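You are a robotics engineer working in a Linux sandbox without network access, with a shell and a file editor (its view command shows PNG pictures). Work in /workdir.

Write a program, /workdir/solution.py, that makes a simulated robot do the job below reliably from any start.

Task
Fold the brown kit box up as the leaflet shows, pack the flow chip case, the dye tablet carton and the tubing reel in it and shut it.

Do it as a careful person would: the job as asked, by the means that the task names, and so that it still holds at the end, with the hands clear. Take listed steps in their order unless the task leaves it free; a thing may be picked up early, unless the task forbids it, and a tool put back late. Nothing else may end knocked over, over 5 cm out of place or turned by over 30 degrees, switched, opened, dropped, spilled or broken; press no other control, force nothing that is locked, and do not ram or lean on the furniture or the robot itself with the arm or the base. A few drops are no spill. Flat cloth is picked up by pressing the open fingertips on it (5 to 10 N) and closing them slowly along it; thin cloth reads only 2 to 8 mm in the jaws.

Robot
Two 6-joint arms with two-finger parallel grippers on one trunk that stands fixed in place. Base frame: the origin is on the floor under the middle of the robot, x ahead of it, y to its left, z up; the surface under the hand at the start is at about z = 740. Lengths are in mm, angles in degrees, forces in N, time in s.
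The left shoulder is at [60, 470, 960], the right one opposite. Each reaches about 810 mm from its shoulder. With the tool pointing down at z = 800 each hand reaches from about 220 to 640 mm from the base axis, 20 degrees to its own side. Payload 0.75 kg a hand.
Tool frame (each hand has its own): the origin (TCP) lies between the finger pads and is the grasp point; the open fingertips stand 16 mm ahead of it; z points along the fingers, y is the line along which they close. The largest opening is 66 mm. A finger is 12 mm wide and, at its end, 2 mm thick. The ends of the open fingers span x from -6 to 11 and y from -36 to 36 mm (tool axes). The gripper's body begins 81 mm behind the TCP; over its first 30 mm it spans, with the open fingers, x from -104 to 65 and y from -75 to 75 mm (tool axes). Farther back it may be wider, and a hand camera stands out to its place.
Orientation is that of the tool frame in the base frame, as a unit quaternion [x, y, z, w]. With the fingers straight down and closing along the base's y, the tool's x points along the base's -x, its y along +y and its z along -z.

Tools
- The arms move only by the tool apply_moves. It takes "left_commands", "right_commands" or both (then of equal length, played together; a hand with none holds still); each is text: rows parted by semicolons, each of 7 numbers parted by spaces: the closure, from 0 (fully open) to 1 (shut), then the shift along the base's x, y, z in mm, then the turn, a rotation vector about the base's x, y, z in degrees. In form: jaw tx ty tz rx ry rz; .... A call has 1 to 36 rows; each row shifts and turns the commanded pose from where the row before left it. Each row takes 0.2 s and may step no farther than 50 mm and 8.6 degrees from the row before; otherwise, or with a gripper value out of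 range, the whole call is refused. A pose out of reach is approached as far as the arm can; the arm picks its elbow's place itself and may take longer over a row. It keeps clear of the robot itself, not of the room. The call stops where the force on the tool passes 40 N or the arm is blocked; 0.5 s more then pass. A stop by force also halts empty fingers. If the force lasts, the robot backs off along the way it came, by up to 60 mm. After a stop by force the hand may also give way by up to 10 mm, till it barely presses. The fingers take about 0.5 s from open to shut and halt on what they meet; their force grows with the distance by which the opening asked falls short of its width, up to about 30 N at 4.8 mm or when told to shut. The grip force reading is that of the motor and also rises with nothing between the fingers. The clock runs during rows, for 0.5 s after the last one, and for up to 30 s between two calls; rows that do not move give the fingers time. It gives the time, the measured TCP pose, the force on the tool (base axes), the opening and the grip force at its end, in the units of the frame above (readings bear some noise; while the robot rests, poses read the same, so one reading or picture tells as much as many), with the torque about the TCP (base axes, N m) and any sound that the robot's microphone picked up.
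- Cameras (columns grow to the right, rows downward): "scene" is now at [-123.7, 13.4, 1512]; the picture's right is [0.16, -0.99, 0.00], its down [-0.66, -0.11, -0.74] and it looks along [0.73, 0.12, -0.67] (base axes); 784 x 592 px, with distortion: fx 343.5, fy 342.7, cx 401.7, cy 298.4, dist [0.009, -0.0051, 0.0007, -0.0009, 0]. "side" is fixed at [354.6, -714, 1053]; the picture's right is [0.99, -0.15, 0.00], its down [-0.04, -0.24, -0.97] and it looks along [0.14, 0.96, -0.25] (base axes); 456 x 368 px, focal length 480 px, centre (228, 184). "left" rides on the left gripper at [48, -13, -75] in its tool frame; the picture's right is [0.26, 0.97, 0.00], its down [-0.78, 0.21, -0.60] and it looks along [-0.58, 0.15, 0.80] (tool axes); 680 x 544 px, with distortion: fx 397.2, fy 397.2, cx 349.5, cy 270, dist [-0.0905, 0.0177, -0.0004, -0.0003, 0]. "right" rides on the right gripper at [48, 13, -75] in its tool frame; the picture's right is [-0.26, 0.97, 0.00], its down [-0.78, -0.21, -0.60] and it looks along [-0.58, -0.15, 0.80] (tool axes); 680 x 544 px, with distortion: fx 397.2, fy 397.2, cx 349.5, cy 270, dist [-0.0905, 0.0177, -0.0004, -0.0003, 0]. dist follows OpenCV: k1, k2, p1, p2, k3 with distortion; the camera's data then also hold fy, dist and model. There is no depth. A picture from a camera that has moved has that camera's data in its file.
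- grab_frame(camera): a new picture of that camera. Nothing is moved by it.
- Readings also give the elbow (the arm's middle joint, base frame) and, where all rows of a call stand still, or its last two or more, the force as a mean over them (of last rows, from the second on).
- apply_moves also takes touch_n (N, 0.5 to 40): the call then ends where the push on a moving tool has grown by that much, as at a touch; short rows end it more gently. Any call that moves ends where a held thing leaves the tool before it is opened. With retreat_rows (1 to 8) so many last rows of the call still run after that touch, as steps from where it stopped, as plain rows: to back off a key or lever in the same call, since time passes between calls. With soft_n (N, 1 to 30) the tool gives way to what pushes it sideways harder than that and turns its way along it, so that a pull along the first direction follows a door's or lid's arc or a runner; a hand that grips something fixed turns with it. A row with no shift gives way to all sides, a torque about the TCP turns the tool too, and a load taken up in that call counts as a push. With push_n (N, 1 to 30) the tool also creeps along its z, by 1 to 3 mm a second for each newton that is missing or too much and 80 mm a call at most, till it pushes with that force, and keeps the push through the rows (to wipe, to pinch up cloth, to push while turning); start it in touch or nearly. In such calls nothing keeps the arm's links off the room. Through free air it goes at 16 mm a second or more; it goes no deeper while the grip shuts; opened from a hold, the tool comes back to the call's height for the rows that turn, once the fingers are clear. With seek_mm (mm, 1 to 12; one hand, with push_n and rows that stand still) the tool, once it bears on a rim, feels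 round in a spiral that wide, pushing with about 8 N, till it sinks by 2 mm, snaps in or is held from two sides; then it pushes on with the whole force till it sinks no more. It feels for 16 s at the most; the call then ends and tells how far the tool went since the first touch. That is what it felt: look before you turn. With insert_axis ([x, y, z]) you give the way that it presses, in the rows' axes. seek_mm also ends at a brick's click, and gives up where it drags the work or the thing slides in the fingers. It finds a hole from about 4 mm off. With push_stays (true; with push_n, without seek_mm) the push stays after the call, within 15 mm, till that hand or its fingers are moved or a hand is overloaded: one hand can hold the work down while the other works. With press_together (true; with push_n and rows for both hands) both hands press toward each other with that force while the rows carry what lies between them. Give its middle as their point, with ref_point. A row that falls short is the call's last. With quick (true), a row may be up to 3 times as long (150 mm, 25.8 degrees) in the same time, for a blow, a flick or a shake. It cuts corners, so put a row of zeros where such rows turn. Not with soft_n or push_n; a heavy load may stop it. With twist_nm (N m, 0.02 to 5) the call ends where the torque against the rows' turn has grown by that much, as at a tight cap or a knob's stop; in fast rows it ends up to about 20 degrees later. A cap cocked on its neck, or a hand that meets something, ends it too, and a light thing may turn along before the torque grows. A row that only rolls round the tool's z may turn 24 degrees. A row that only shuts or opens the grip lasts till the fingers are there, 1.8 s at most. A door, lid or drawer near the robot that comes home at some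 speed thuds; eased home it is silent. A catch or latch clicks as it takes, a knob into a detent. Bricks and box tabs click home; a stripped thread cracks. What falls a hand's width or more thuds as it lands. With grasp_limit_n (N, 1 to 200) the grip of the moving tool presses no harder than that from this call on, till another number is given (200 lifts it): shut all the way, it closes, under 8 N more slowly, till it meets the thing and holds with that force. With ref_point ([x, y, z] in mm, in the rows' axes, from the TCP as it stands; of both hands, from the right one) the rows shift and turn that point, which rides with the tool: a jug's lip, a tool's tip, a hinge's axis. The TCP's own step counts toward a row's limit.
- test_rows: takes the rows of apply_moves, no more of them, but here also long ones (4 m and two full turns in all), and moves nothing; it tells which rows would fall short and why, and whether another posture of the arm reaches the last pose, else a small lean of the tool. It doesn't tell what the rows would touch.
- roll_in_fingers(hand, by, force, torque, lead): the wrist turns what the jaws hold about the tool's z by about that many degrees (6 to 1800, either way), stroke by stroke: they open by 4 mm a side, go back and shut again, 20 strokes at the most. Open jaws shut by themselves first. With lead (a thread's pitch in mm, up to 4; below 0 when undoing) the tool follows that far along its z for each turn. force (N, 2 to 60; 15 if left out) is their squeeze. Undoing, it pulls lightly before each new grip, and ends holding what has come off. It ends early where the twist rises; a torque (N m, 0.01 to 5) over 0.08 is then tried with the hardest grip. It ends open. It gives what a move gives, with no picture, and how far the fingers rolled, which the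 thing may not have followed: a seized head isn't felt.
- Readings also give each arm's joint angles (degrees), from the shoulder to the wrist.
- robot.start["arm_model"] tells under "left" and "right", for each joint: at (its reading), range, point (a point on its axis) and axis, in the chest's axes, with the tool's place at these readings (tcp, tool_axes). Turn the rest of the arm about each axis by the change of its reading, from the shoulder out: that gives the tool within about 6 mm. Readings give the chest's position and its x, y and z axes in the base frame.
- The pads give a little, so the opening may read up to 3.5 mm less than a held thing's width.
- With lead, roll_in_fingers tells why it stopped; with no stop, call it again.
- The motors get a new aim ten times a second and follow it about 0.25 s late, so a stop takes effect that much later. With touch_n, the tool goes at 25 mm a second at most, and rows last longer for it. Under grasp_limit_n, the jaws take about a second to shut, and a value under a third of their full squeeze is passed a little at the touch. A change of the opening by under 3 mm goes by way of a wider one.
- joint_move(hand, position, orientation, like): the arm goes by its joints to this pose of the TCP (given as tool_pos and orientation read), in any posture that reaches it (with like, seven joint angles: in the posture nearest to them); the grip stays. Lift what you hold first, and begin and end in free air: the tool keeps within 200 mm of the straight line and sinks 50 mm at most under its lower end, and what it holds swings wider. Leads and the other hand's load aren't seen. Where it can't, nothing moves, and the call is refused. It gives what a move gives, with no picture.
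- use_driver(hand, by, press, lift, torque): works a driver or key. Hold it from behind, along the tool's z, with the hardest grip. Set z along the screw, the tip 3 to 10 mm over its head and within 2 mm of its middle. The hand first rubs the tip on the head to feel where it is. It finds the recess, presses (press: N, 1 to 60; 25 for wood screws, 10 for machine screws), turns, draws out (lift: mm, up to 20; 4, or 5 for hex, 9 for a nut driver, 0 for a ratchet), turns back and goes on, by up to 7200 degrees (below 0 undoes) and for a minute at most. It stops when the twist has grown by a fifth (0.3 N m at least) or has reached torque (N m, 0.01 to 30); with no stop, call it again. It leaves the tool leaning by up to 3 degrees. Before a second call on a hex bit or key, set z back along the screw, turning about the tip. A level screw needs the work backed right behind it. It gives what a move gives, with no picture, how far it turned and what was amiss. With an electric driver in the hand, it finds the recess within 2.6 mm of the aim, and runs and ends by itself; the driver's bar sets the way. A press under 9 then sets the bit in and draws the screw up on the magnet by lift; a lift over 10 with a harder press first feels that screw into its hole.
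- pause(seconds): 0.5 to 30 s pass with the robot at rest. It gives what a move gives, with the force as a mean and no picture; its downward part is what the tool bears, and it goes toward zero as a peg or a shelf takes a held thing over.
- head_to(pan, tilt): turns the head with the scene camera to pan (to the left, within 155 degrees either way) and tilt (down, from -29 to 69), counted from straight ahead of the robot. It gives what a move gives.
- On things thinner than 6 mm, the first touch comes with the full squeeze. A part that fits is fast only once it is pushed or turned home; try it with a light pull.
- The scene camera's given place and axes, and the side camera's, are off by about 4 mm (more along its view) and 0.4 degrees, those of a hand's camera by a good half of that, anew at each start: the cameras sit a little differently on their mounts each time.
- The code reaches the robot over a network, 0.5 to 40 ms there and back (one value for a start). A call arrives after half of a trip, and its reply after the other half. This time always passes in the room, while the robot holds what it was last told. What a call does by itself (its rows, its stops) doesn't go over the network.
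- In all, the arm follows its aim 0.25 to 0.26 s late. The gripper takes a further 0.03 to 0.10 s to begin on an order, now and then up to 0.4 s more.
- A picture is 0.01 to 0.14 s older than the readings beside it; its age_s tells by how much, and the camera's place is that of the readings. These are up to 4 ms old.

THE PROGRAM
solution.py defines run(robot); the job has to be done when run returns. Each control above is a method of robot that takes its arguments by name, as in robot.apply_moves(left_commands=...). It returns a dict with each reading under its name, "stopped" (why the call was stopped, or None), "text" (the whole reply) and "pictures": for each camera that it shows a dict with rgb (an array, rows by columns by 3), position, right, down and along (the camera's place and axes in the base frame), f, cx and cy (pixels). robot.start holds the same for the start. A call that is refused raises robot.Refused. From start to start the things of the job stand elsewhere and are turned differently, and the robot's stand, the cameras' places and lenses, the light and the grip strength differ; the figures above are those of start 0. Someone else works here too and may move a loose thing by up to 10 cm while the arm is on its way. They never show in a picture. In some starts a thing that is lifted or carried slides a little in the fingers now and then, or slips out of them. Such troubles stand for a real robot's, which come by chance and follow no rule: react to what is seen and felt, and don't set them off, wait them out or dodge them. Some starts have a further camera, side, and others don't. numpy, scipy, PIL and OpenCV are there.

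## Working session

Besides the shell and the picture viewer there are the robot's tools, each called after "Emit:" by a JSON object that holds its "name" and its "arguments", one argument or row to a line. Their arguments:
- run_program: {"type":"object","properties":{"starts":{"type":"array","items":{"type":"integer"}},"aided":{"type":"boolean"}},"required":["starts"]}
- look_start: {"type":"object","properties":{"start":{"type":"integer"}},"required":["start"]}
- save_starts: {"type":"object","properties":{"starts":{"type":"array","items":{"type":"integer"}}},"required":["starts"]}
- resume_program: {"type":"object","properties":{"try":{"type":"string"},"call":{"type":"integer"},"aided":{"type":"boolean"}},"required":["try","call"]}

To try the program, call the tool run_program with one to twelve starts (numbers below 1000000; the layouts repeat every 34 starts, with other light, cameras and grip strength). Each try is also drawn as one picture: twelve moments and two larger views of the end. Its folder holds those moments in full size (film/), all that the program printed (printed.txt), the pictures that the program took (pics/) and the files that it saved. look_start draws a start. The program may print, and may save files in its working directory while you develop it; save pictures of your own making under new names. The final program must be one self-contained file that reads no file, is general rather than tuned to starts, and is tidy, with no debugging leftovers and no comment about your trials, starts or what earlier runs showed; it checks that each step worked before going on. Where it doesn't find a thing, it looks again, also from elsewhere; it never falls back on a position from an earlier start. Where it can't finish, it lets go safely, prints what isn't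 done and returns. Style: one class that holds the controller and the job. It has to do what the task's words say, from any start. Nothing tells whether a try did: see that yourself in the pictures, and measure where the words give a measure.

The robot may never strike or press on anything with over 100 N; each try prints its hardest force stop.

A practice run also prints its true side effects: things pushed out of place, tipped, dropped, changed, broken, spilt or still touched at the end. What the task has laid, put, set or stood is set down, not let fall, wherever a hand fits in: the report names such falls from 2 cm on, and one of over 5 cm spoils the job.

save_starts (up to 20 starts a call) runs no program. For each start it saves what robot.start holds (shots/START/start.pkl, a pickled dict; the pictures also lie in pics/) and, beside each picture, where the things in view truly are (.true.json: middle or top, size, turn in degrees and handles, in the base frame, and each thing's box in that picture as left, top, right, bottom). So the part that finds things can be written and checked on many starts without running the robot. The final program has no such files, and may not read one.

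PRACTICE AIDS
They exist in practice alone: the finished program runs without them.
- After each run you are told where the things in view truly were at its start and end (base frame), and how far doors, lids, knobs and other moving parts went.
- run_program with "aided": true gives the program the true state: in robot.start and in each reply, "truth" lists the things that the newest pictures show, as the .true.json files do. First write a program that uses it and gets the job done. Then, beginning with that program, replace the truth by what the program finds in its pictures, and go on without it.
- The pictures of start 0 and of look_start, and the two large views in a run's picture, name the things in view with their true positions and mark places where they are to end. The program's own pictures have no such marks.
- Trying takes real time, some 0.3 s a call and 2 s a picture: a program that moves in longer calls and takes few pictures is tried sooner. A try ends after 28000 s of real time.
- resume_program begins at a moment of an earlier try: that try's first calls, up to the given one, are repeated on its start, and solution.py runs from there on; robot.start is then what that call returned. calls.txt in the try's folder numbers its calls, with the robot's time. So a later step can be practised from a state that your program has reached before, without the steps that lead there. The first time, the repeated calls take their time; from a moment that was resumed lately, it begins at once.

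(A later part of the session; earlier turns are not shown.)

```bash
cd /workdir && ls && wc -l dev/*.py && cat dev/job.py
```

```text
a1.py
a2.py
a3.py
a4.py
a5.py
a6.py
a7.py
a8.py
build.py
cmap.py
dev
dry.py
e10.py
e11.py
e12.py
e13.py
e14.py
e15.py
e16.py
e17.py
e18.py
e19.py
e20.py
e21.py
e22.py
e23.py
e24.py
e3.py
e4.py
e5.py
e6.py
e7.py
e8.py
e9.py
ed.py
exp1.py
exp2.py
fit.pkl
geo.py
half.py
last.sh
lg.py
lib.py
mont.py
n.sh
old
ov.py
p.py
p2.py
pic.py
pics
plot.py
pos.py
prof.py
runs
shots
solution.py
start0
t1.py
t10.py
t11.py
t12.py
t13.py
t14.py
t15.py
t2.py
t3.py
t4.py
t5.py
t6.py
t7.py
t8.py
t9.py
   178 dev/ctl.py
   121 dev/dbg.py
   313 dev/job.py
   401 dev/kin.py
   270 dev/main.py
   221 dev/plan.py
    21 dev/util.py
   295 dev/vis.py
  1820 total

    # ------------------------------------------------------------------ ways to fold

    def hinge(self, name, folds=()):
        return hinge_frame(name, {**self.angles, **dict(folds)})

    def sweeping(self, name, length, angles, depths, preload=0.0, fork=False, **folds):
        """Makes the paths on which the face of one finger takes a panel by its edge and leads it round its crease."""
        def make(flip, along, tilt, lean, opening=OPENING):
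            H, path, face = self.hinge(name), [], 90 - tilt
            for a, depth in np.broadcast(angles, depths):
                out, on = spoke(a), spoke(a + 90)
                point = length * out - CARD / 2 * on + along * EY - depth * spoke(max(a, face))
                force = -preload * out * np.clip((70 - a - tilt) / 20, 0, 1)
                if fork:
                    face, gap = max(face, a), spoke(max(face - a, 0))
                    opening = min((depth * gap[2] + CARD) / gap[0], OPENING)
                else:
                    force = force + min(a / 12, 1) * CREASE / (length - depth * (a > face)) * on
                path.append(jaws(H, point, face, lean, flip, opening, -1, force, {**folds, name: a}))
            return [shifted(path[0], 10 * H[:3, 0])] + path
        return make

    def roles(self):
        """The hands on the side of the front wall and on that of the lid."""
        return HANDS if self.box[1, 1] < 0 else HANDS[::-1]

    def near_and_far(self, kind):
        """The two panels of this kind, with the one that is nearer to the robot first."""
        return [kind + mark for mark in ("+-" if self.box[0, 0] < 0 else "-+")]

    def wait(self, seconds):
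        self.reply = self.call("pause", seconds=seconds)

    def let_go(self, hand, opening, back=35):
        way = drawn(self.aim[hand], 0, opening)
        self.move({hand: [way, self.backed(hand, way, 0, back)]}, 8)

    def ease_back(self, hand, path, name, angle):
        """Follow a panel back as far as it springs: let go at once, it would swing too far and lose its set."""
        self.move({hand: slack([way for way in path[:0:-1] if way.folds[name] >= angle])}, 7)
        self.angles[name] = SET * path[-1].folds[name]

    def scoop(self, hand, path):
        """Feel for the table beside an edge and slide a finger along it to the edge; gives the path set to that height."""
        beside = path[0]
        self.travel(hand, raised(beside, 8), 3)
        self.move({hand: [raised(beside, self.box[2, 3] - 2.5 - lowest(beside))] * 2}, 3)
        rise = self.tip(hand)[2, 3] - 0.3 - beside.p[2]
        path = [way._replace(p=way.p + rise * EZ) for way in path]
        self.move({hand: slack(path[:2])}, 3)
        return path

    def pry(self, hand, values, name, length, push):
        """Lift the edge of a flat panel a little, by friction, so that a gap stays under it. False if it slips off."""
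        path = self.scoop(hand, placed(self.box, self.sweeping(name, length, steps(0, 20, 5), -0.7, push)(*values)))
        more = 0.0
        for way in path[1:]:
            inward = -(self.box @ self.hinge(name))[:3, :3] @ spoke(way.folds[name])
            self.move({hand: [way._replace(force=way.force + more * inward)]}, 3)
            if self.miss(hand) @ inward > 10:
                self.note('slipped', way.folds[name])
                self.move({hand: [raised(self.aim[hand], 10)]}, 8)
                return False
            more = np.clip(more + 0.7 * (push + inward @ self.reply[hand + "_force"]), 0, 3)
        self.wait(3)
        self.move({hand: path[:1:-1] + [raised(path[2], 0), raised(path[0], path[2].p[2] - path[0].p[2])]}, 3)
        return True

    def lift(self, hand, values, name, length, peak):
        """Raise a panel that lies flat: pry it up, then take it from beneath."""
        if self.angles[name] < 5:
            any(self.pry(hand, values, name, length, push) for push in (8, 9, 10))
            self.angles[name] = 6.0
        self.say('pried', hand)
        angles = steps(min(self.angles[name], 6), peak, 5)
        height = length * spoke(angles[0])[2]
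        depths = np.clip(np.maximum(height - 0.7, (angles - 45) / 2), 0, max(height, 13))
        path = self.scoop(hand, placed(self.box, self.sweeping(name, length, angles, depths, 700 / length)(*values)))
        self.move({hand: path[1:]}, 5)
        return path

    def cock_lid(self, peak):
        """Bend the lid up, so that a press on it tips the rest of the blank off the table."""
        work = (self.sweeping("lid", 187.1, steps(0, peak, 16), -0.7, flap=0),
                [(-48, 0, 48), (10, 20, 30), (-35, 0, 35), (36, 45, 66)])
        hold = self.pressing("back", (-65, 0, 65), (90, 100, 110), 24, 4 * EY)
        with self.holding(self.roles()[1:], work, hold) as (hand, _, values):
            path = self.lift(hand, values, "lid", 187.1, peak)
            self.wait(5)
            self.say('peak', hand)
            self.ease_back(hand, path, "lid", 0.4 * peak)
            self.move({hand: [shifted(self.aim[hand], 20 * self.box[:3, 1])]}, 8)

    def start_side(self, name):
        """Tip the blank by its lid, take the side between the fingers and close them: that bends it up."""
        work = (self.sweeping(name, 51.2, steps(0, 90, 7), 19, 2, True),
                [(-52, -25 * PANELS[name].outward[0], 52), (15, 35, 45), (-50, 0, 50)])
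        hold = self.pressing("lid", (-35, 0, 35), (175, 195, 240), 26, opening=OPENING)
        with self.holding(self.roles()[:1], work, hold, tipped=True) as (hand, path, _):
            self.travel(hand, raised(path[0], 8), 3)
            self.move({hand: path}, 3)
            self.say('forked', hand)
            self.ease_back(hand, path, name, 30)
            self.let_go(hand, 45)

    def overfold(self, name, length, peak, hold, **folds):
        """Lead a raised panel far beyond upright and keep it there a while, so that it springs back to upright."""
        work = (self.sweeping(name, length, steps(self.angles[name] - 4, peak, 8), 14, 3, **folds),
                [(-25, 0, 25), (0, 12, 30), (-40, 0, 40), (34, 40, 50)])
        with self.holding(HANDS, work, hold, tipped=PANELS[name].parent == "lid") as (hand, path, _):
            self.travel(hand, raised(path[0], 20), 3)
            self.follow(hand, path, 6)
            self.wait(9)
            self.say('peak', hand, hand)
            self.ease_back(hand, path, name, peak / 2)
            self.let_go(hand, path[0].opening + 8)

    def fold_side(self, name, peak):
        hold = self.pressing("base", (-55, 0, 55), (-30, 0, 30), 24, 3 * self.hinge(name)[:3, 0])
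        self.overfold(name, 51.2, peak, hold, **{ear + name[-1]: 0 for ear in ("fear", "bear")})

    def fold_on_lid(self, name, peak):
        self.overfold(name, 43.6, peak, self.pressing("lid", (-40, 0, 40), (150, 195, 240), 20, 2 * self.hinge(name, {"back": 0, "lid": 0})[:3, 0]))

    def fold_ear(self, name, peak):
        """Push an ear round with the shut fingers."""
        side = PANELS[name].parent
        locked = name.startswith("bear")
        H = self.hinge(name, {side: 89 if locked else 85})
        up, first = np.sign(H[2, 1]), self.angles[name] - 12

        def make(flip, radius, lean_x, lean_y, twist):
            R = leaning(flip, lean_x, lean_y, twist)
            corners = finger_corners(Way(np.zeros(3), H[:3, :3].T @ R, 0), (0, 16))
            path = []
            for a in steps(first, peak, 14):
                on = spoke(a + 90)
                point = radius * spoke(a) + up * 9 * EY - (CARD / 2 + (corners @ on).max()) * on
                path.append(Way(carry(H, point), R, 0.0, H[:3, :3] @ on * 1.2 * (a > first + 15), {name: max(a, first + 12)}))
            return path

        work = make, [(36, 42, 46), (-35, 0, 35), (-35, 0, 35), (-90, 0, 90)]
        hold = self.front_grip() if locked else self.pinching(side, 22, 85, (-50, 0, 50))
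        with self.holding(HANDS, work, hold) as (hand, path, _):
            self.travel(hand, raised(path[0], 25), 3)
            self.follow(hand, path, 8)
            self.wait(6)
            self.say('peak', hand)
            back = slack([way for way in path[::-1] if way.folds[name] > 0.45 * peak])
            self.move({hand: back + [raised(back[-1], 30)]}, 10)
            self.angles[name] = SET * peak

    def raise_front(self):
        """Lift the front wall by the inner wall's edge and lead it up against the ears."""
        work = (self.sweeping("front", 106.4, steps(0, 96, 24), (-0.7, 5, 5, 10, 13), inner=0),
                [(-18, 0, 18), (10, 20, 30), (-35, 0, 35), (36, 42, 50)])
        hold = self.pressing("base", (-45, 0, 45), (0, 30, 62), 24, -4 * EY)
        with self.holding(self.roles()[:1], work, hold) as (hand, _, values):
            path = self.lift(hand, values, "front", 106.4, 96)
            self.say('up', hand)
            self.ease_back(hand, path, "front", 45)
            self.let_go(hand, path[0].opening + 8)

    def roll_over(self):
        """Lead the inner wall over the ears and squeeze it shut. The other hand presses on top till its tabs click home."""
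        G, clicks = self.hinge("top", {"front": 90}), self.clicks
        front, rolled = self.angles["front"] - 12, min(self.angles["top"] + self.angles["inner"], 105)
        stages = [(a, rolled) for a in steps(front, 88, 14)] + [(88, b) for b in steps(rolled, 150, 13)[1:]]

        def roll(flip, along, tilt, lean):
            path, along, lean = [], along * self.box[0, 0], lean * (self.box @ G)[0, 1]
            for a, b in stages:
                folds = {"fear+": 90, "fear-": 90, "front": a, "top": min(0.7 * b, 60), "inner": max(0.3 * b, b - 60)}
                T = inverse(G) @ panel_frame("inner", folds)
                crease, point, edge = carry(T, [(along, PANELS["inner"].crease[1] - r, 0) for r in (0, 36, 49)])
                point[2] = min(point[2], edge[2]) - TIP_THICKNESS if b < 80 else point[2]
                face = -tilt * min((150 - b) / 45, 1) - (88 - a) / 2 * (b > 80)
                opening = max((point[2] - crease[2] + 11) / spoke(face)[0], 30)
                path.append(jaws(G, point, face, lean, flip, opening, 1, T[:3, 2] * 4 * min((b - rolled) / 90, 1), folds))
            return path + [jaws(G, [up - 5, point[1], 3.4] - 31 * spoke(face), face, lean, flip, 0.0, folds=FRONT_DONE)
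                           for face, up in ((-13, 3), (0, 0))]

        work, hold = (roll, [(30, 38, 44), (14, 20, 30), (0, 15, 22)]), self.pressing("base", (-45, 0, 45), (10, 40, 62), 20)
        with self.holding(self.roles()[:1], work, hold) as (hand, (*path, outward, upright), _):
            self.travel(hand, raised(path[0], 20), 3)
            self.follow(hand, path[:-6], 5, 1.0)
            for way in path[-6:]:
                self.follow(hand, [way], 4, 1.0)
                self.say('b%d' % (way.folds['top'] + way.folds['inner']), hand, hand)
            self.move({hand: [drawn(between(path[-1], upright, t), 0, 0) for t in (0, 0.3, 0.6, 1, 1, 1, 1)]}, grasp_limit_n=12)
            self.say('squeezed', hand, hand)
            if self.reply[hand + "_opening"] > 15.5:  # the tabs have stuck on the base
                self.move({hand: [outward, outward]}, 4, grasp_limit_n=200)
                self.say('out', hand, hand)
            self.trim[hand] = np.zeros(6)
            self.move({hand: [drawn(upright, 0, 10)]}, 4, grasp_limit_n=200)
        self.angles.update(FRONT_DONE)
        self.say('free', hand, hand)
        plan = self.choose([OTHER[hand]], *self.tab_press(), hand_points(self.aim[hand]))
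        self.note('press', plan.cost, np.round(plan.values))
        press = placed(self.box, plan.path)
        self.travel(plan.hand, press[0])
        self.move({plan.hand: press}, 5)
        self.say('pressed', plan.hand, hand)
        for opening in (8, 13, 16):
            self.move({hand: [drawn(upright, 0, opening)]}, 2)
            self.say('open', hand, hand)
        self.move({plan.hand: slack(press[::-1])}, 5)
        self.let_go(hand, 60, 50)
        self.angles.update(FRONT_DONE if self.clicks > clicks else {"front": 52, "top": 35, "inner": 70})

    def swinging(self, rest, *poses):
        """A task: lift the lid on the back of the shut fingers, get them under its crease and push the back wall upright,
        the lid resting at this angle. Then span the crease and lead the back wall and the lid through these angles."""
        H, back, lid, stages = self.hinge("back"), self.angles["back"], self.angles["lid"], []

        def stage(back, lid, length, depth, face, along, force, opening=0.0):
            folds = {"back": back, "lid": lid, **{name: self.angles[name] for name in ("flap", "wing+", "wing-")}}
            edge = carry(inverse(H) @ panel_frame("lid", folds), [0, PANELS["lid"].crease[1] + length, 0])
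            point = edge - min(depth, edge[2] - 4) * spoke(max(along, face + 22)) - TIP_THICKNESS * spoke(face + 90)
            stages.append((point, face, opening, force, folds))

        for slope in steps(back + lid, 74, 9) if back + lid < 60 else []:
            stage(back, slope - back, 143 if self.angles["flap"] > 30 else 187, np.interp(slope, (10, 45, 75), (17, 50, 84)),
                  np.interp(slope, (14, 40), (40, 34)), slope, spoke(slope + 90))
        for a in steps(max(back - 6, 12), 91, 10):
            face = np.interp(a, (25, 60), (45, 34))
            stage(a, max(face + 46 - a, rest), 0, 13, face, a, CREASE / 45 * spoke(a + 90))
        for a, b in poses:
            stage(a, b, 50, 0, np.interp(a + b, (129, 157), (34, 45)), 0, 3 * spoke(np.interp(a + b, (138, 149), (228, 270))), OPENING)

        def make(flip, along, lean):
            path = [jaws(H, point + along * EY, face, lean, flip, opening, 1, force, folds)
                    for point, face, opening, force, folds in stages]
            return [shifted(path[0], 55 * H[:3, 0])] + path
        return make, [(-25, 0, 25), (-20, 0, 20)]

    def raise_back(self):
        hold = self.pressing("base", (-45, 0, 45), (-40, -20, 20), 22, 3 * EY)
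        with self.holding(self.roles()[1:], self.swinging(36), hold) as (hand, path, _):
            self.travel(hand, path[0], 3)
            self.move({hand: path[:-8]}, 8)
            self.say('deep', hand)
            self.move({hand: path[-8:-6]}, 6)
            self.say('under', hand)
            self.move({hand: path[-6:-2]}, 6)
            self.follow(hand, path[-2:] + path[-1:], 6)
            self.wait(8)
            self.say('peak', hand)
            self.ease_back(hand, path[-7:], "back", 38)
            self.let_go(hand, 0, 70)
            self.angles["lid"] = 33.0

    def shut(self):
        """One hand spans the lid's crease and lowers the lid, while the other steadies the box and then tucks the flap in."""
        front, hand = self.roles()
        lid, flap, poses = self.angles["lid"], self.angles["flap"], [(91, 47), (90, 59), (89, 67), (89, 79), (89, 85)]
        with self.holding([hand], self.swinging(lid, *poses[:2]), self.front_press()) as (_, path, values):
            ajar, entered, down = placed(self.box, self.swinging(lid, *poses)[0](*values))[-3:]
            self.travel(hand, path[0], 3)
            self.move({hand: path[:-3]}, 6)
            self.follow(hand, path[-3:-2], 6)
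            self.say('backup', hand)
            self.follow(hand, path[-3:], 5)
            self.wait(5)
            self.say('upright', hand)
        R, along = self.aim[front].R, carry(inverse(self.box), self.aim[front].p)[0]

        def tuck(back, lid, angle):
            T = self.box @ panel_frame("flap", {"back": back, "lid": lid, "flap": angle})
            corner = R[:, 0] * np.sign(R[2, 0]) * TIP_WIDTH / 2
            return Way(carry(T, [along, 297, 0]) - corner, R, 50.0, T[:3, 2] * max(angle - flap, 0) / 8)

        bend = [tuck(*poses[2], a) for a in steps(flap - 10, 102, 12)]
        self.move({front: [drawn(self.aim[front], 25, 50), drawn(bend[0], 40, 50)]})
        self.follow(hand, [ajar, ajar], 5)
        self.say('ajar', hand)
        self.reach(front, bend[:1])
        self.move({front: bend}, 4)
        self.say('bent', front)
        self.move({front: [raised(tuck(*poses[3], 100), 4)._replace(force=bend[-1].force)], hand: [entered]}, 4)
        self.say('entered', front)
        self.move({front: [drawn(self.aim[front], 25, 50)], hand: [down]}, 4)
        self.say('down', front)
        press = Way(carry(self.box, [along, -45, 57]), R, 50.0)
        self.move({front: [raised(self.aim[front], 30), raised(press, 35), press, press._replace(force=-8 * EZ)]}, 8)
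        self.say('pressed', front)
        self.let_go(hand, OPENING, 50)
        self.wait(15)
        self.move({front: [press, raised(press, 25)]}, 3)
        self.angles.update(back=90, lid=90, flap=88)

    def lead_panel(self, name, radius, ranges, *poses):
        """Take a panel of the lid between the fingers and lead it through these sets of the creases' angles."""
        names = sorted({name, *poses[0]})
        keys = [[self.angles[n] for n in names]] + [[pose.get(n, self.angles[n]) for n in names] for pose in poses]
        legs = [[dict(zip(names, folds)) for folds in steps(a, b, 10)] for a, b in zip(keys, keys[1:])]
        stages = [(self.hinge(name, folds), folds) for leg in legs for folds in leg]

        def make(flip, along, lean):
            path = [jaws(H, radius * spoke(folds[name]) + along * EY, folds[name], lean, flip, 0.0, folds=folds) for H, folds in stages]
            return [drawn(path[0], 40, 50), *path, drawn(path[-1], 40, 50)]

        with self.holding(self.roles()[1:], (make, ranges), self.front_grip()) as (hand, (before, *path, _), _):
            self.travel(hand, before, 3)
            self.move({hand: [drawn(path[0], 0, 50), path[0], path[0]]}, 10)
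            self.move({hand: path[:-len(legs[-1])]}, 8)
            self.wait(3)
            self.say('peak', hand)
            self.move({hand: path[-len(legs[-1]):]}, 8)
            self.let_go(hand, 50, 40)
            self.angles.update(poses[-1])
```

```bash
cd /workdir && cat dev/plan.py && cat /tmp/c2.py /tmp/c3.py
```

```text
    # ------------------------------------------------------------------ choosing poses

    def card_points(self, folds):
        """Points, in the box's axes, on the edges of the panels that have these new angles, and on those of all others."""
        if folds is None:
            return NOWHERE, NOWHERE
        return folded_rims(tuple(self.angles.items()), tuple((name, round(a)) for name, a in folds.items()))

    def room_points(self):
        return np.vstack([PLATE, self.leaflet] + [carry(T, shell(-SIZES[name] / 2, SIZES[name] / 2, 12))
                                                  for name, T in self.things.items() if name not in self.packed])

    def cost(self, hand, path, room, other, limit=np.inf):
        """How near a path comes to the arm's limits, the room, the card and the other hand: 0 is easy, 1 is barely to be done."""
        worst, q = 0.0, None
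        for local in path[::-1] if len(path) < 5 else path[::-2] + path[:1]:
            way, = placed(self.box, [local])
            q, after = self.solve(hand, way), q
            if q is None or q[4] < 0 or after is not None and len(path) > 4 and np.abs(q - after).max() > 90:
                return np.inf
            touched, others = self.card_points(way.folds)
            worst = max(worst, short([*(JOINT_RANGE[1] - q), *(q - JOINT_RANGE[0]), q[4] - 12], 18)
                        + short((HAND_SHELL @ way.R[2]).min() + way.p[2] - TABLE_Z - 5, 25)
                        + short(clearance(way, room), (12, 30)) + short(np.subtract(clearance(way, other), 12), 35)
                        + short(np.add(clearance(local, others), (2, 0)), (6, 20))
                        + short(np.add(clearance(local, touched), (7, 0)), (5, 15)))
            if worst > limit:
                break
        return worst

    def choose(self, hands, make, ranges, other=NOWHERE, tries=160, avoid=NOWHERE):
        """The best plan that make gives for values in these ranges (low, liked, high)."""
        low, liked, high = np.array(ranges, float).T
        room, best = np.vstack([self.room_points(), avoid]), Plan(np.inf)
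        for k in range(tries):
            hand, flip = hands[k // 2 % len(hands)], (-1) ** k
            x = liked if k < 2 * len(hands) else self.rng.uniform(low, high)
            if k > tries / 2 and best.hand:
                hand, (flip, *x) = best.hand, best.values
                x = np.clip(self.rng.normal(x, (high - low) * (1.1 - k / tries) / 3), low, high)
            path = make(flip, *x)
            cost = 0.2 * np.sum(((x - liked) / (high - low)) ** 2)
            cost += self.cost(hand, path, room, other, best.cost - cost)
            if cost < best.cost:
                best = Plan(cost, hand, path, (flip, *x))
            if best.cost < 0.03 + 0.15 * k / tries:
                break
        return best

    def pressing(self, panel, us, vs, force, against=np.zeros(3), opening=0.0):
        """A task: press the fingertips on a panel, within these ranges on the blank, till it lies on the table."""
        lifted = [self.angles["back"], self.angles["lid"] + 6] if panel == "lid" else [0, 0]
        stages = [{"tipped": 0, "back": a, "lid": b} for a, b in steps(lifted, [0, 0], 12) if b > 8]

        def make(flip, u, v, lean_x, lean_y=0, twist=0):
            way = Way(np.array([u, v, CARD]), leaning(flip, lean_x, lean_y, twist), opening)
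            way = raised(way, CARD - lowest(way))
            down = [way._replace(p=carry(panel_frame(panel, folds), way.p), folds=folds) for folds in stages]
            return [raised((down + [way])[0], 8), *down, way, way._replace(force=-force * EZ),
                    way._replace(force=against - force * EZ)]
        return make, [us, vs, *LEANS[:1 if opening else 3]]

    def pinching(self, name, radius, angle, along, aside=0.0):
        """A task: take a wall between the fingers, down to this distance from its crease."""
        H = self.hinge(name)

        def make(flip, place, lean):
            way = jaws(H, radius * spoke(angle) + place * EY + aside * spoke(angle + 90), angle, lean, flip, 0.0,
                       folds=FRONT_DONE if name == "front" else {name: angle})
            return [drawn(way, (66 - radius) / spoke(lean)[0], 34), drawn(way, 0, 34), way, way]
        return make, [along, (-48, 0, 48)]

    def front_grip(self):
        return self.pinching("front", 12, 90, (-40, 0, 40), 3.4)

    def front_press(self):
        """A task: press both fingertips on top of the front wall, from the front, where the lid does not come."""
        H = self.hinge("top", {"front": 90})

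        def make(flip, along, tilt):
            R = facing(-spoke(-tilt), flip * EY)
            point = [CARD / 2, along, 2.5] + TIP_WIDTH / 2 * spoke(90 - tilt)
            way = Way(carry(H, point), H[:3, :3] @ R, 50.0, folds=FRONT_DONE)
            return [raised(drawn(way, 22, 50), 3), raised(way, 3), way, way._replace(force=-12 * EZ)]
        return make, [(-20, 0, 20), (30, 45, 55)]

    @staticmethod
    def tab_press():
        """A task: lay the ends of the shut fingers across the inner wall's crease and press it down."""
        def make(flip, along, lean):
            way = Way(np.array([along, -69.0, 56.0]), leaning(flip, 0, lean, 0), 0.0, folds=FRONT_DONE)
            return [raised(way, 8), way, way._replace(force=-22 * EZ)]
        return make, [(-55, 0, 55), (-48, 0, 48)]

    def team(self, hands, work, hold):
        """The best plan for one of these hands to do the first task while the other hand does the second."""
        best, apart = Plan(np.inf), {}
        middle = carry(self.box, hold[0](1, *np.array(hold[1])[:, 1])[-1].p)
        for attempt, hand in itertools.product(range(4), hands):
            if best.cost < 0.15 * attempt:
                break
            if attempt % 2 == 0:
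                apart[hand] = shell(*middle + np.outer([-1, 1], [60, 20, 60]) + [0, -SIDE[hand] * (130 - 25 * attempt), 120], 30)
            first = self.choose([hand], *work, apart[hand])
            if first.hand is None:
                continue
            path = first.path
            moved = np.vstack([self.card_points(way.folds)[0] for way in path[::-2]])
            swept = np.vstack([hand_points(way) for way in path[::-2] + [raised(path[0], 40)]])
            second = self.choose([OTHER[hand]], *hold, carry(self.box, swept), 60 * len(hold[1]), carry(self.box, moved[moved[:, 2] > 10]))
            if second.hand:
                apart[hand] = carry(self.box, hand_points(second.path[-1]))
                cost = self.cost(hand, path, self.room_points(), NOWHERE) + second.cost
                best = min(best, first._replace(cost=cost, hold=second.path), key=lambda plan: plan.cost)
        return best

    def glide(self, hand, a, b):
        """Waypoints from a to b with all joints turning evenly."""
        ends = [self.solve(hand, way) for way in (a, b)]
        if ends[0] is None or ends[1] is None:
            return None
        count = max(np.abs(ends[1] - ends[0]) @ [1, 1, 1, 0.7, 0.7, 0.7] / 9, 1)
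        frames = [(t, self.tip(hand, ends[0] + t * (ends[1] - ends[0]))) for t in steps(0, 1, 1 / count)[1:]]
        return [Way(T[:3, 3], T[:3, :3], a.opening + t * (b.opening - a.opening)) for t, T in frames]

    def backed(self, hand, way, up, back):
        """The waypoint raised and drawn back along the fingers, or less of it if the arm does not reach that."""
        toward = unit((SHOULDER[hand] - way.p) * [1, 1, 0])
        for share, inward in itertools.product((1, 0.6), (0, 0.2, 0.5, 1)):
            moved = Way(way.p + up * (EZ + inward * toward) - share * back * way.R[:, 2], way.R, way.opening)
            if self.solve(hand, moved) is not None:
                return moved
        return Way(*way[:3])

    def travel(self, hand, goal, near=1.0, load=0.0):
        """Go through free air to a waypoint, over whatever is in the way. A load in the fingers is this long."""
        goal, start = Way(*goal[:3]), Way(*self.aim[hand][:3])
        other, best, self.trim[hand] = hand_points(self.aim[OTHER[hand]]), (np.inf, None), np.zeros(6)
        around = np.vstack([self.room_points(), carry(self.box, self.card_points({})[1])])
        for height, back, aside in itertools.product((0, 45, 90, 140, 220, 290), (0, 50), (False, True)):
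            stops = [self.backed(hand, w, max(TABLE_Z + height - w.p[2] + back * w.R[2, 2], 0), back) for w in (start, goal)]
            stops[1:1] = [self.park_pose(hand)._replace(opening=goal.opening)] * aside
            legs = [self.glide(hand, a, b) for a, b in zip(stops, stops[1:])]
            if None in legs or best[0] < height / 3000 + aside / 5:
                continue
            out, home = (self.backed(hand, w, 0, back) for w in (start, goal))
            path = [out, stops[0], *sum(legs, []), home, goal]
            path = [a for a, b in zip(path, path[1:]) if np.abs(a.p - b.p).max() + 50 * np.abs(a.R - b.R).max() > 1] + [goal]
            cost = 0.0
            for way in self.rows({hand: path}, 25)[hand]:
                free = np.clip(min(np.linalg.norm(way.p - w.p) for w in (start, goal)) / 80, 0.05, 1)
                under = around[np.linalg.norm((around - way.p)[:, :2], axis=1) < 0.6 * load, 2]
                cost = max(cost, short(np.add(clearance(way, around), 25 * (1 - free)), 25)
                           + short(np.subtract(clearance(way, other), 10), 25)
                           + short(hand_points(way)[:, 2].min() - TABLE_Z + 20 * (1 - free), 20)
                           + short(way.p[2] - under.max(initial=0) - 4, 12))
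            cost += height / 3000 + back / 2000 + aside / 5
            if cost < best[0] and self.plan({hand: path}, 40):
                best = cost, path
        if best[0] > 2.5:
            raise RuntimeError(f"no free way for the {hand} hand")
        self.note("travel", hand, best[0]) if best[0] > .6 else 0
        self.reach(hand, best[1], near)

    def park(self, *hands):
        for hand in hands:
            if np.linalg.norm(self.aim[hand].p - self.park_pose(hand).p) > 5:
                self.travel(hand, self.park_pose(hand), 50)
                self.anchor(hand)

    @contextlib.contextmanager
    def holding(self, hands, work, hold, tipped=False):
        """Take hold of the box and keep it while one of these hands works; gives that hand, its path and its values."""
        held = {"tipped": 1, "back": -2.0, "lid": (self.angles["lid"] + self.angles["back"]) / 2} if tipped else {}
        plan = self.arrange(lambda: self.team(hands, work, hold), held)
        holder = OTHER[plan.hand]
        self.travel(holder, placed(self.box, plan.hold)[0], 4)
        self.confirm_box(plan.hand)
        hold = placed(self.box, plan.hold)
        self.move({holder: hold[1:]}, 6)
        self.angles.update(held)
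        self.track([self.look("scene"), self.look(plan.hand)], *["lid"] * tipped)
        yield plan.hand, placed(self.box, plan.path), plan.values
        self.move({holder: [way for way in hold[::-1] if not way.force.any()]}, 6)

    def confirm_box(self, *hands):
        """Make sure, just before touching it, that the box is still where it was."""
        before = self.box
        if not self.track([self.look(camera) for camera in ("scene", *hands)]) or np.abs(difference(before, self.box)).max() > 7:
            self.box = before
            raise RuntimeError("the box has been moved")

    def arrange(self, planner, folds=()):
        """What the planner gives for the box with these angles. If it lacks room, the box is first slid to where there is."""
        box, angles, room = self.box, self.angles, KDTree(self.room_points())

        @functools.cache
        def option(x, y, yaw):
            place = flat(*box[:3, 3] + (x, y, 0), heading(box) + yaw)
            if (x or y or yaw) and (room.query(carry(place, self.card_points({})[1]))[0].min() < 16
                                    or within(self.table, carry(place, [(0, -76, 0), (0, 200, 0)])).min() < 75):
                return Plan(np.inf), place
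            self.box, self.angles = place, {**angles, **dict(folds)}
            plan = planner()
            self.box, self.angles = box, angles
            return plan, place

        plan, sizes = option(0, 0, 0)[0], np.array([28, 35, 12])
        if plan.cost > EASY:
            shift, _ = climb(lambda x: -max(option(*x)[0].cost, 0.4) - 0.3 * np.linalg.norm(x / sizes), np.zeros(3), np.diag(sizes), 1)
            self.note('shift', plan.cost, shift, option(*shift)[0].cost)
            if shift.any():
                self.slide_box(option(*shift)[1])
                box, angles = self.box, self.angles
                option.cache_clear()
                plan = option(0, 0, 0)[0]
        self.note('plan', plan.hand, plan.cost, np.round(plan.values) if plan.hand else '')
        if plan.cost > HARDEST:
            raise RuntimeError("the hands have no room")
        return plan
import sys,re
s=open('/workdir/dry.py').read()
s=s.replace("for o in mp.Pool(2).imap(job,map(int,sys.argv[1:])): print(o)","")
exec(s)
def mk(k):
    st=start(k); T=truth(k)
    class R:
        Refused=Exception; start=st
        def __getattr__(s,k): return lambda **kw: dict(st,stopped=None,text='',left_force=np.zeros(3),right_force=np.zeros(3))
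    d=D(R()); d.log=[]; d.world={}
    d.calibrate=lambda c: setattr(d,'look',lambda *a:True) or True; d.survey(); d.box=d.station(); return d
class Got(Exception): pass
def cost(d,action,*a):
    def arrange(planner,folds=()):
        old=d.angles; d.angles={**old,**dict(folds)}; p=planner(); d.angles=old; raise Got(p)
    d.arrange=arrange
    try: action(*a)
    except Got as g: return g.args[0]
exec(open('/tmp/c2.py').read())
def f(k):
    d=mk(k); out='%d %s leaf %d'%(k,d.box[:2,3].round(),d.leaflet[:,0].min())
    d.angles.update({'side+':83,'side-':83,'fear+':89,'fear-':89,'front':45,'lid':18}); p=cost(d,d.roll_over); d.angles.update(FRONT_DONE)
    p2=d.choose([OTHER[p.hand]],*d.tab_press(),carry(d.box,hand_points(p.path[-1]))); out+=' roll %.1f %s press %.1f %s'%(p.cost,np.round(p.values),p2.cost,np.round(p2.values))
    for back,lid,w,fl,act in ((0,18,0,0,d.raise_back),(0,9,92,68,d.raise_back),(50,33,92,68,d.shut)):
        d.angles.update(FRONT_DONE,**{'bear+':92,'bear-':92,'back':back,'lid':lid,'wing+':w,'wing-':w,'flap':fl}); p=cost(d,act); out+=' | %.1f %s'%(p.cost,np.round(p.values))
    return out
for o in mp.Pool(2).imap(f,map(int,sys.argv[1:])): print(o)
```

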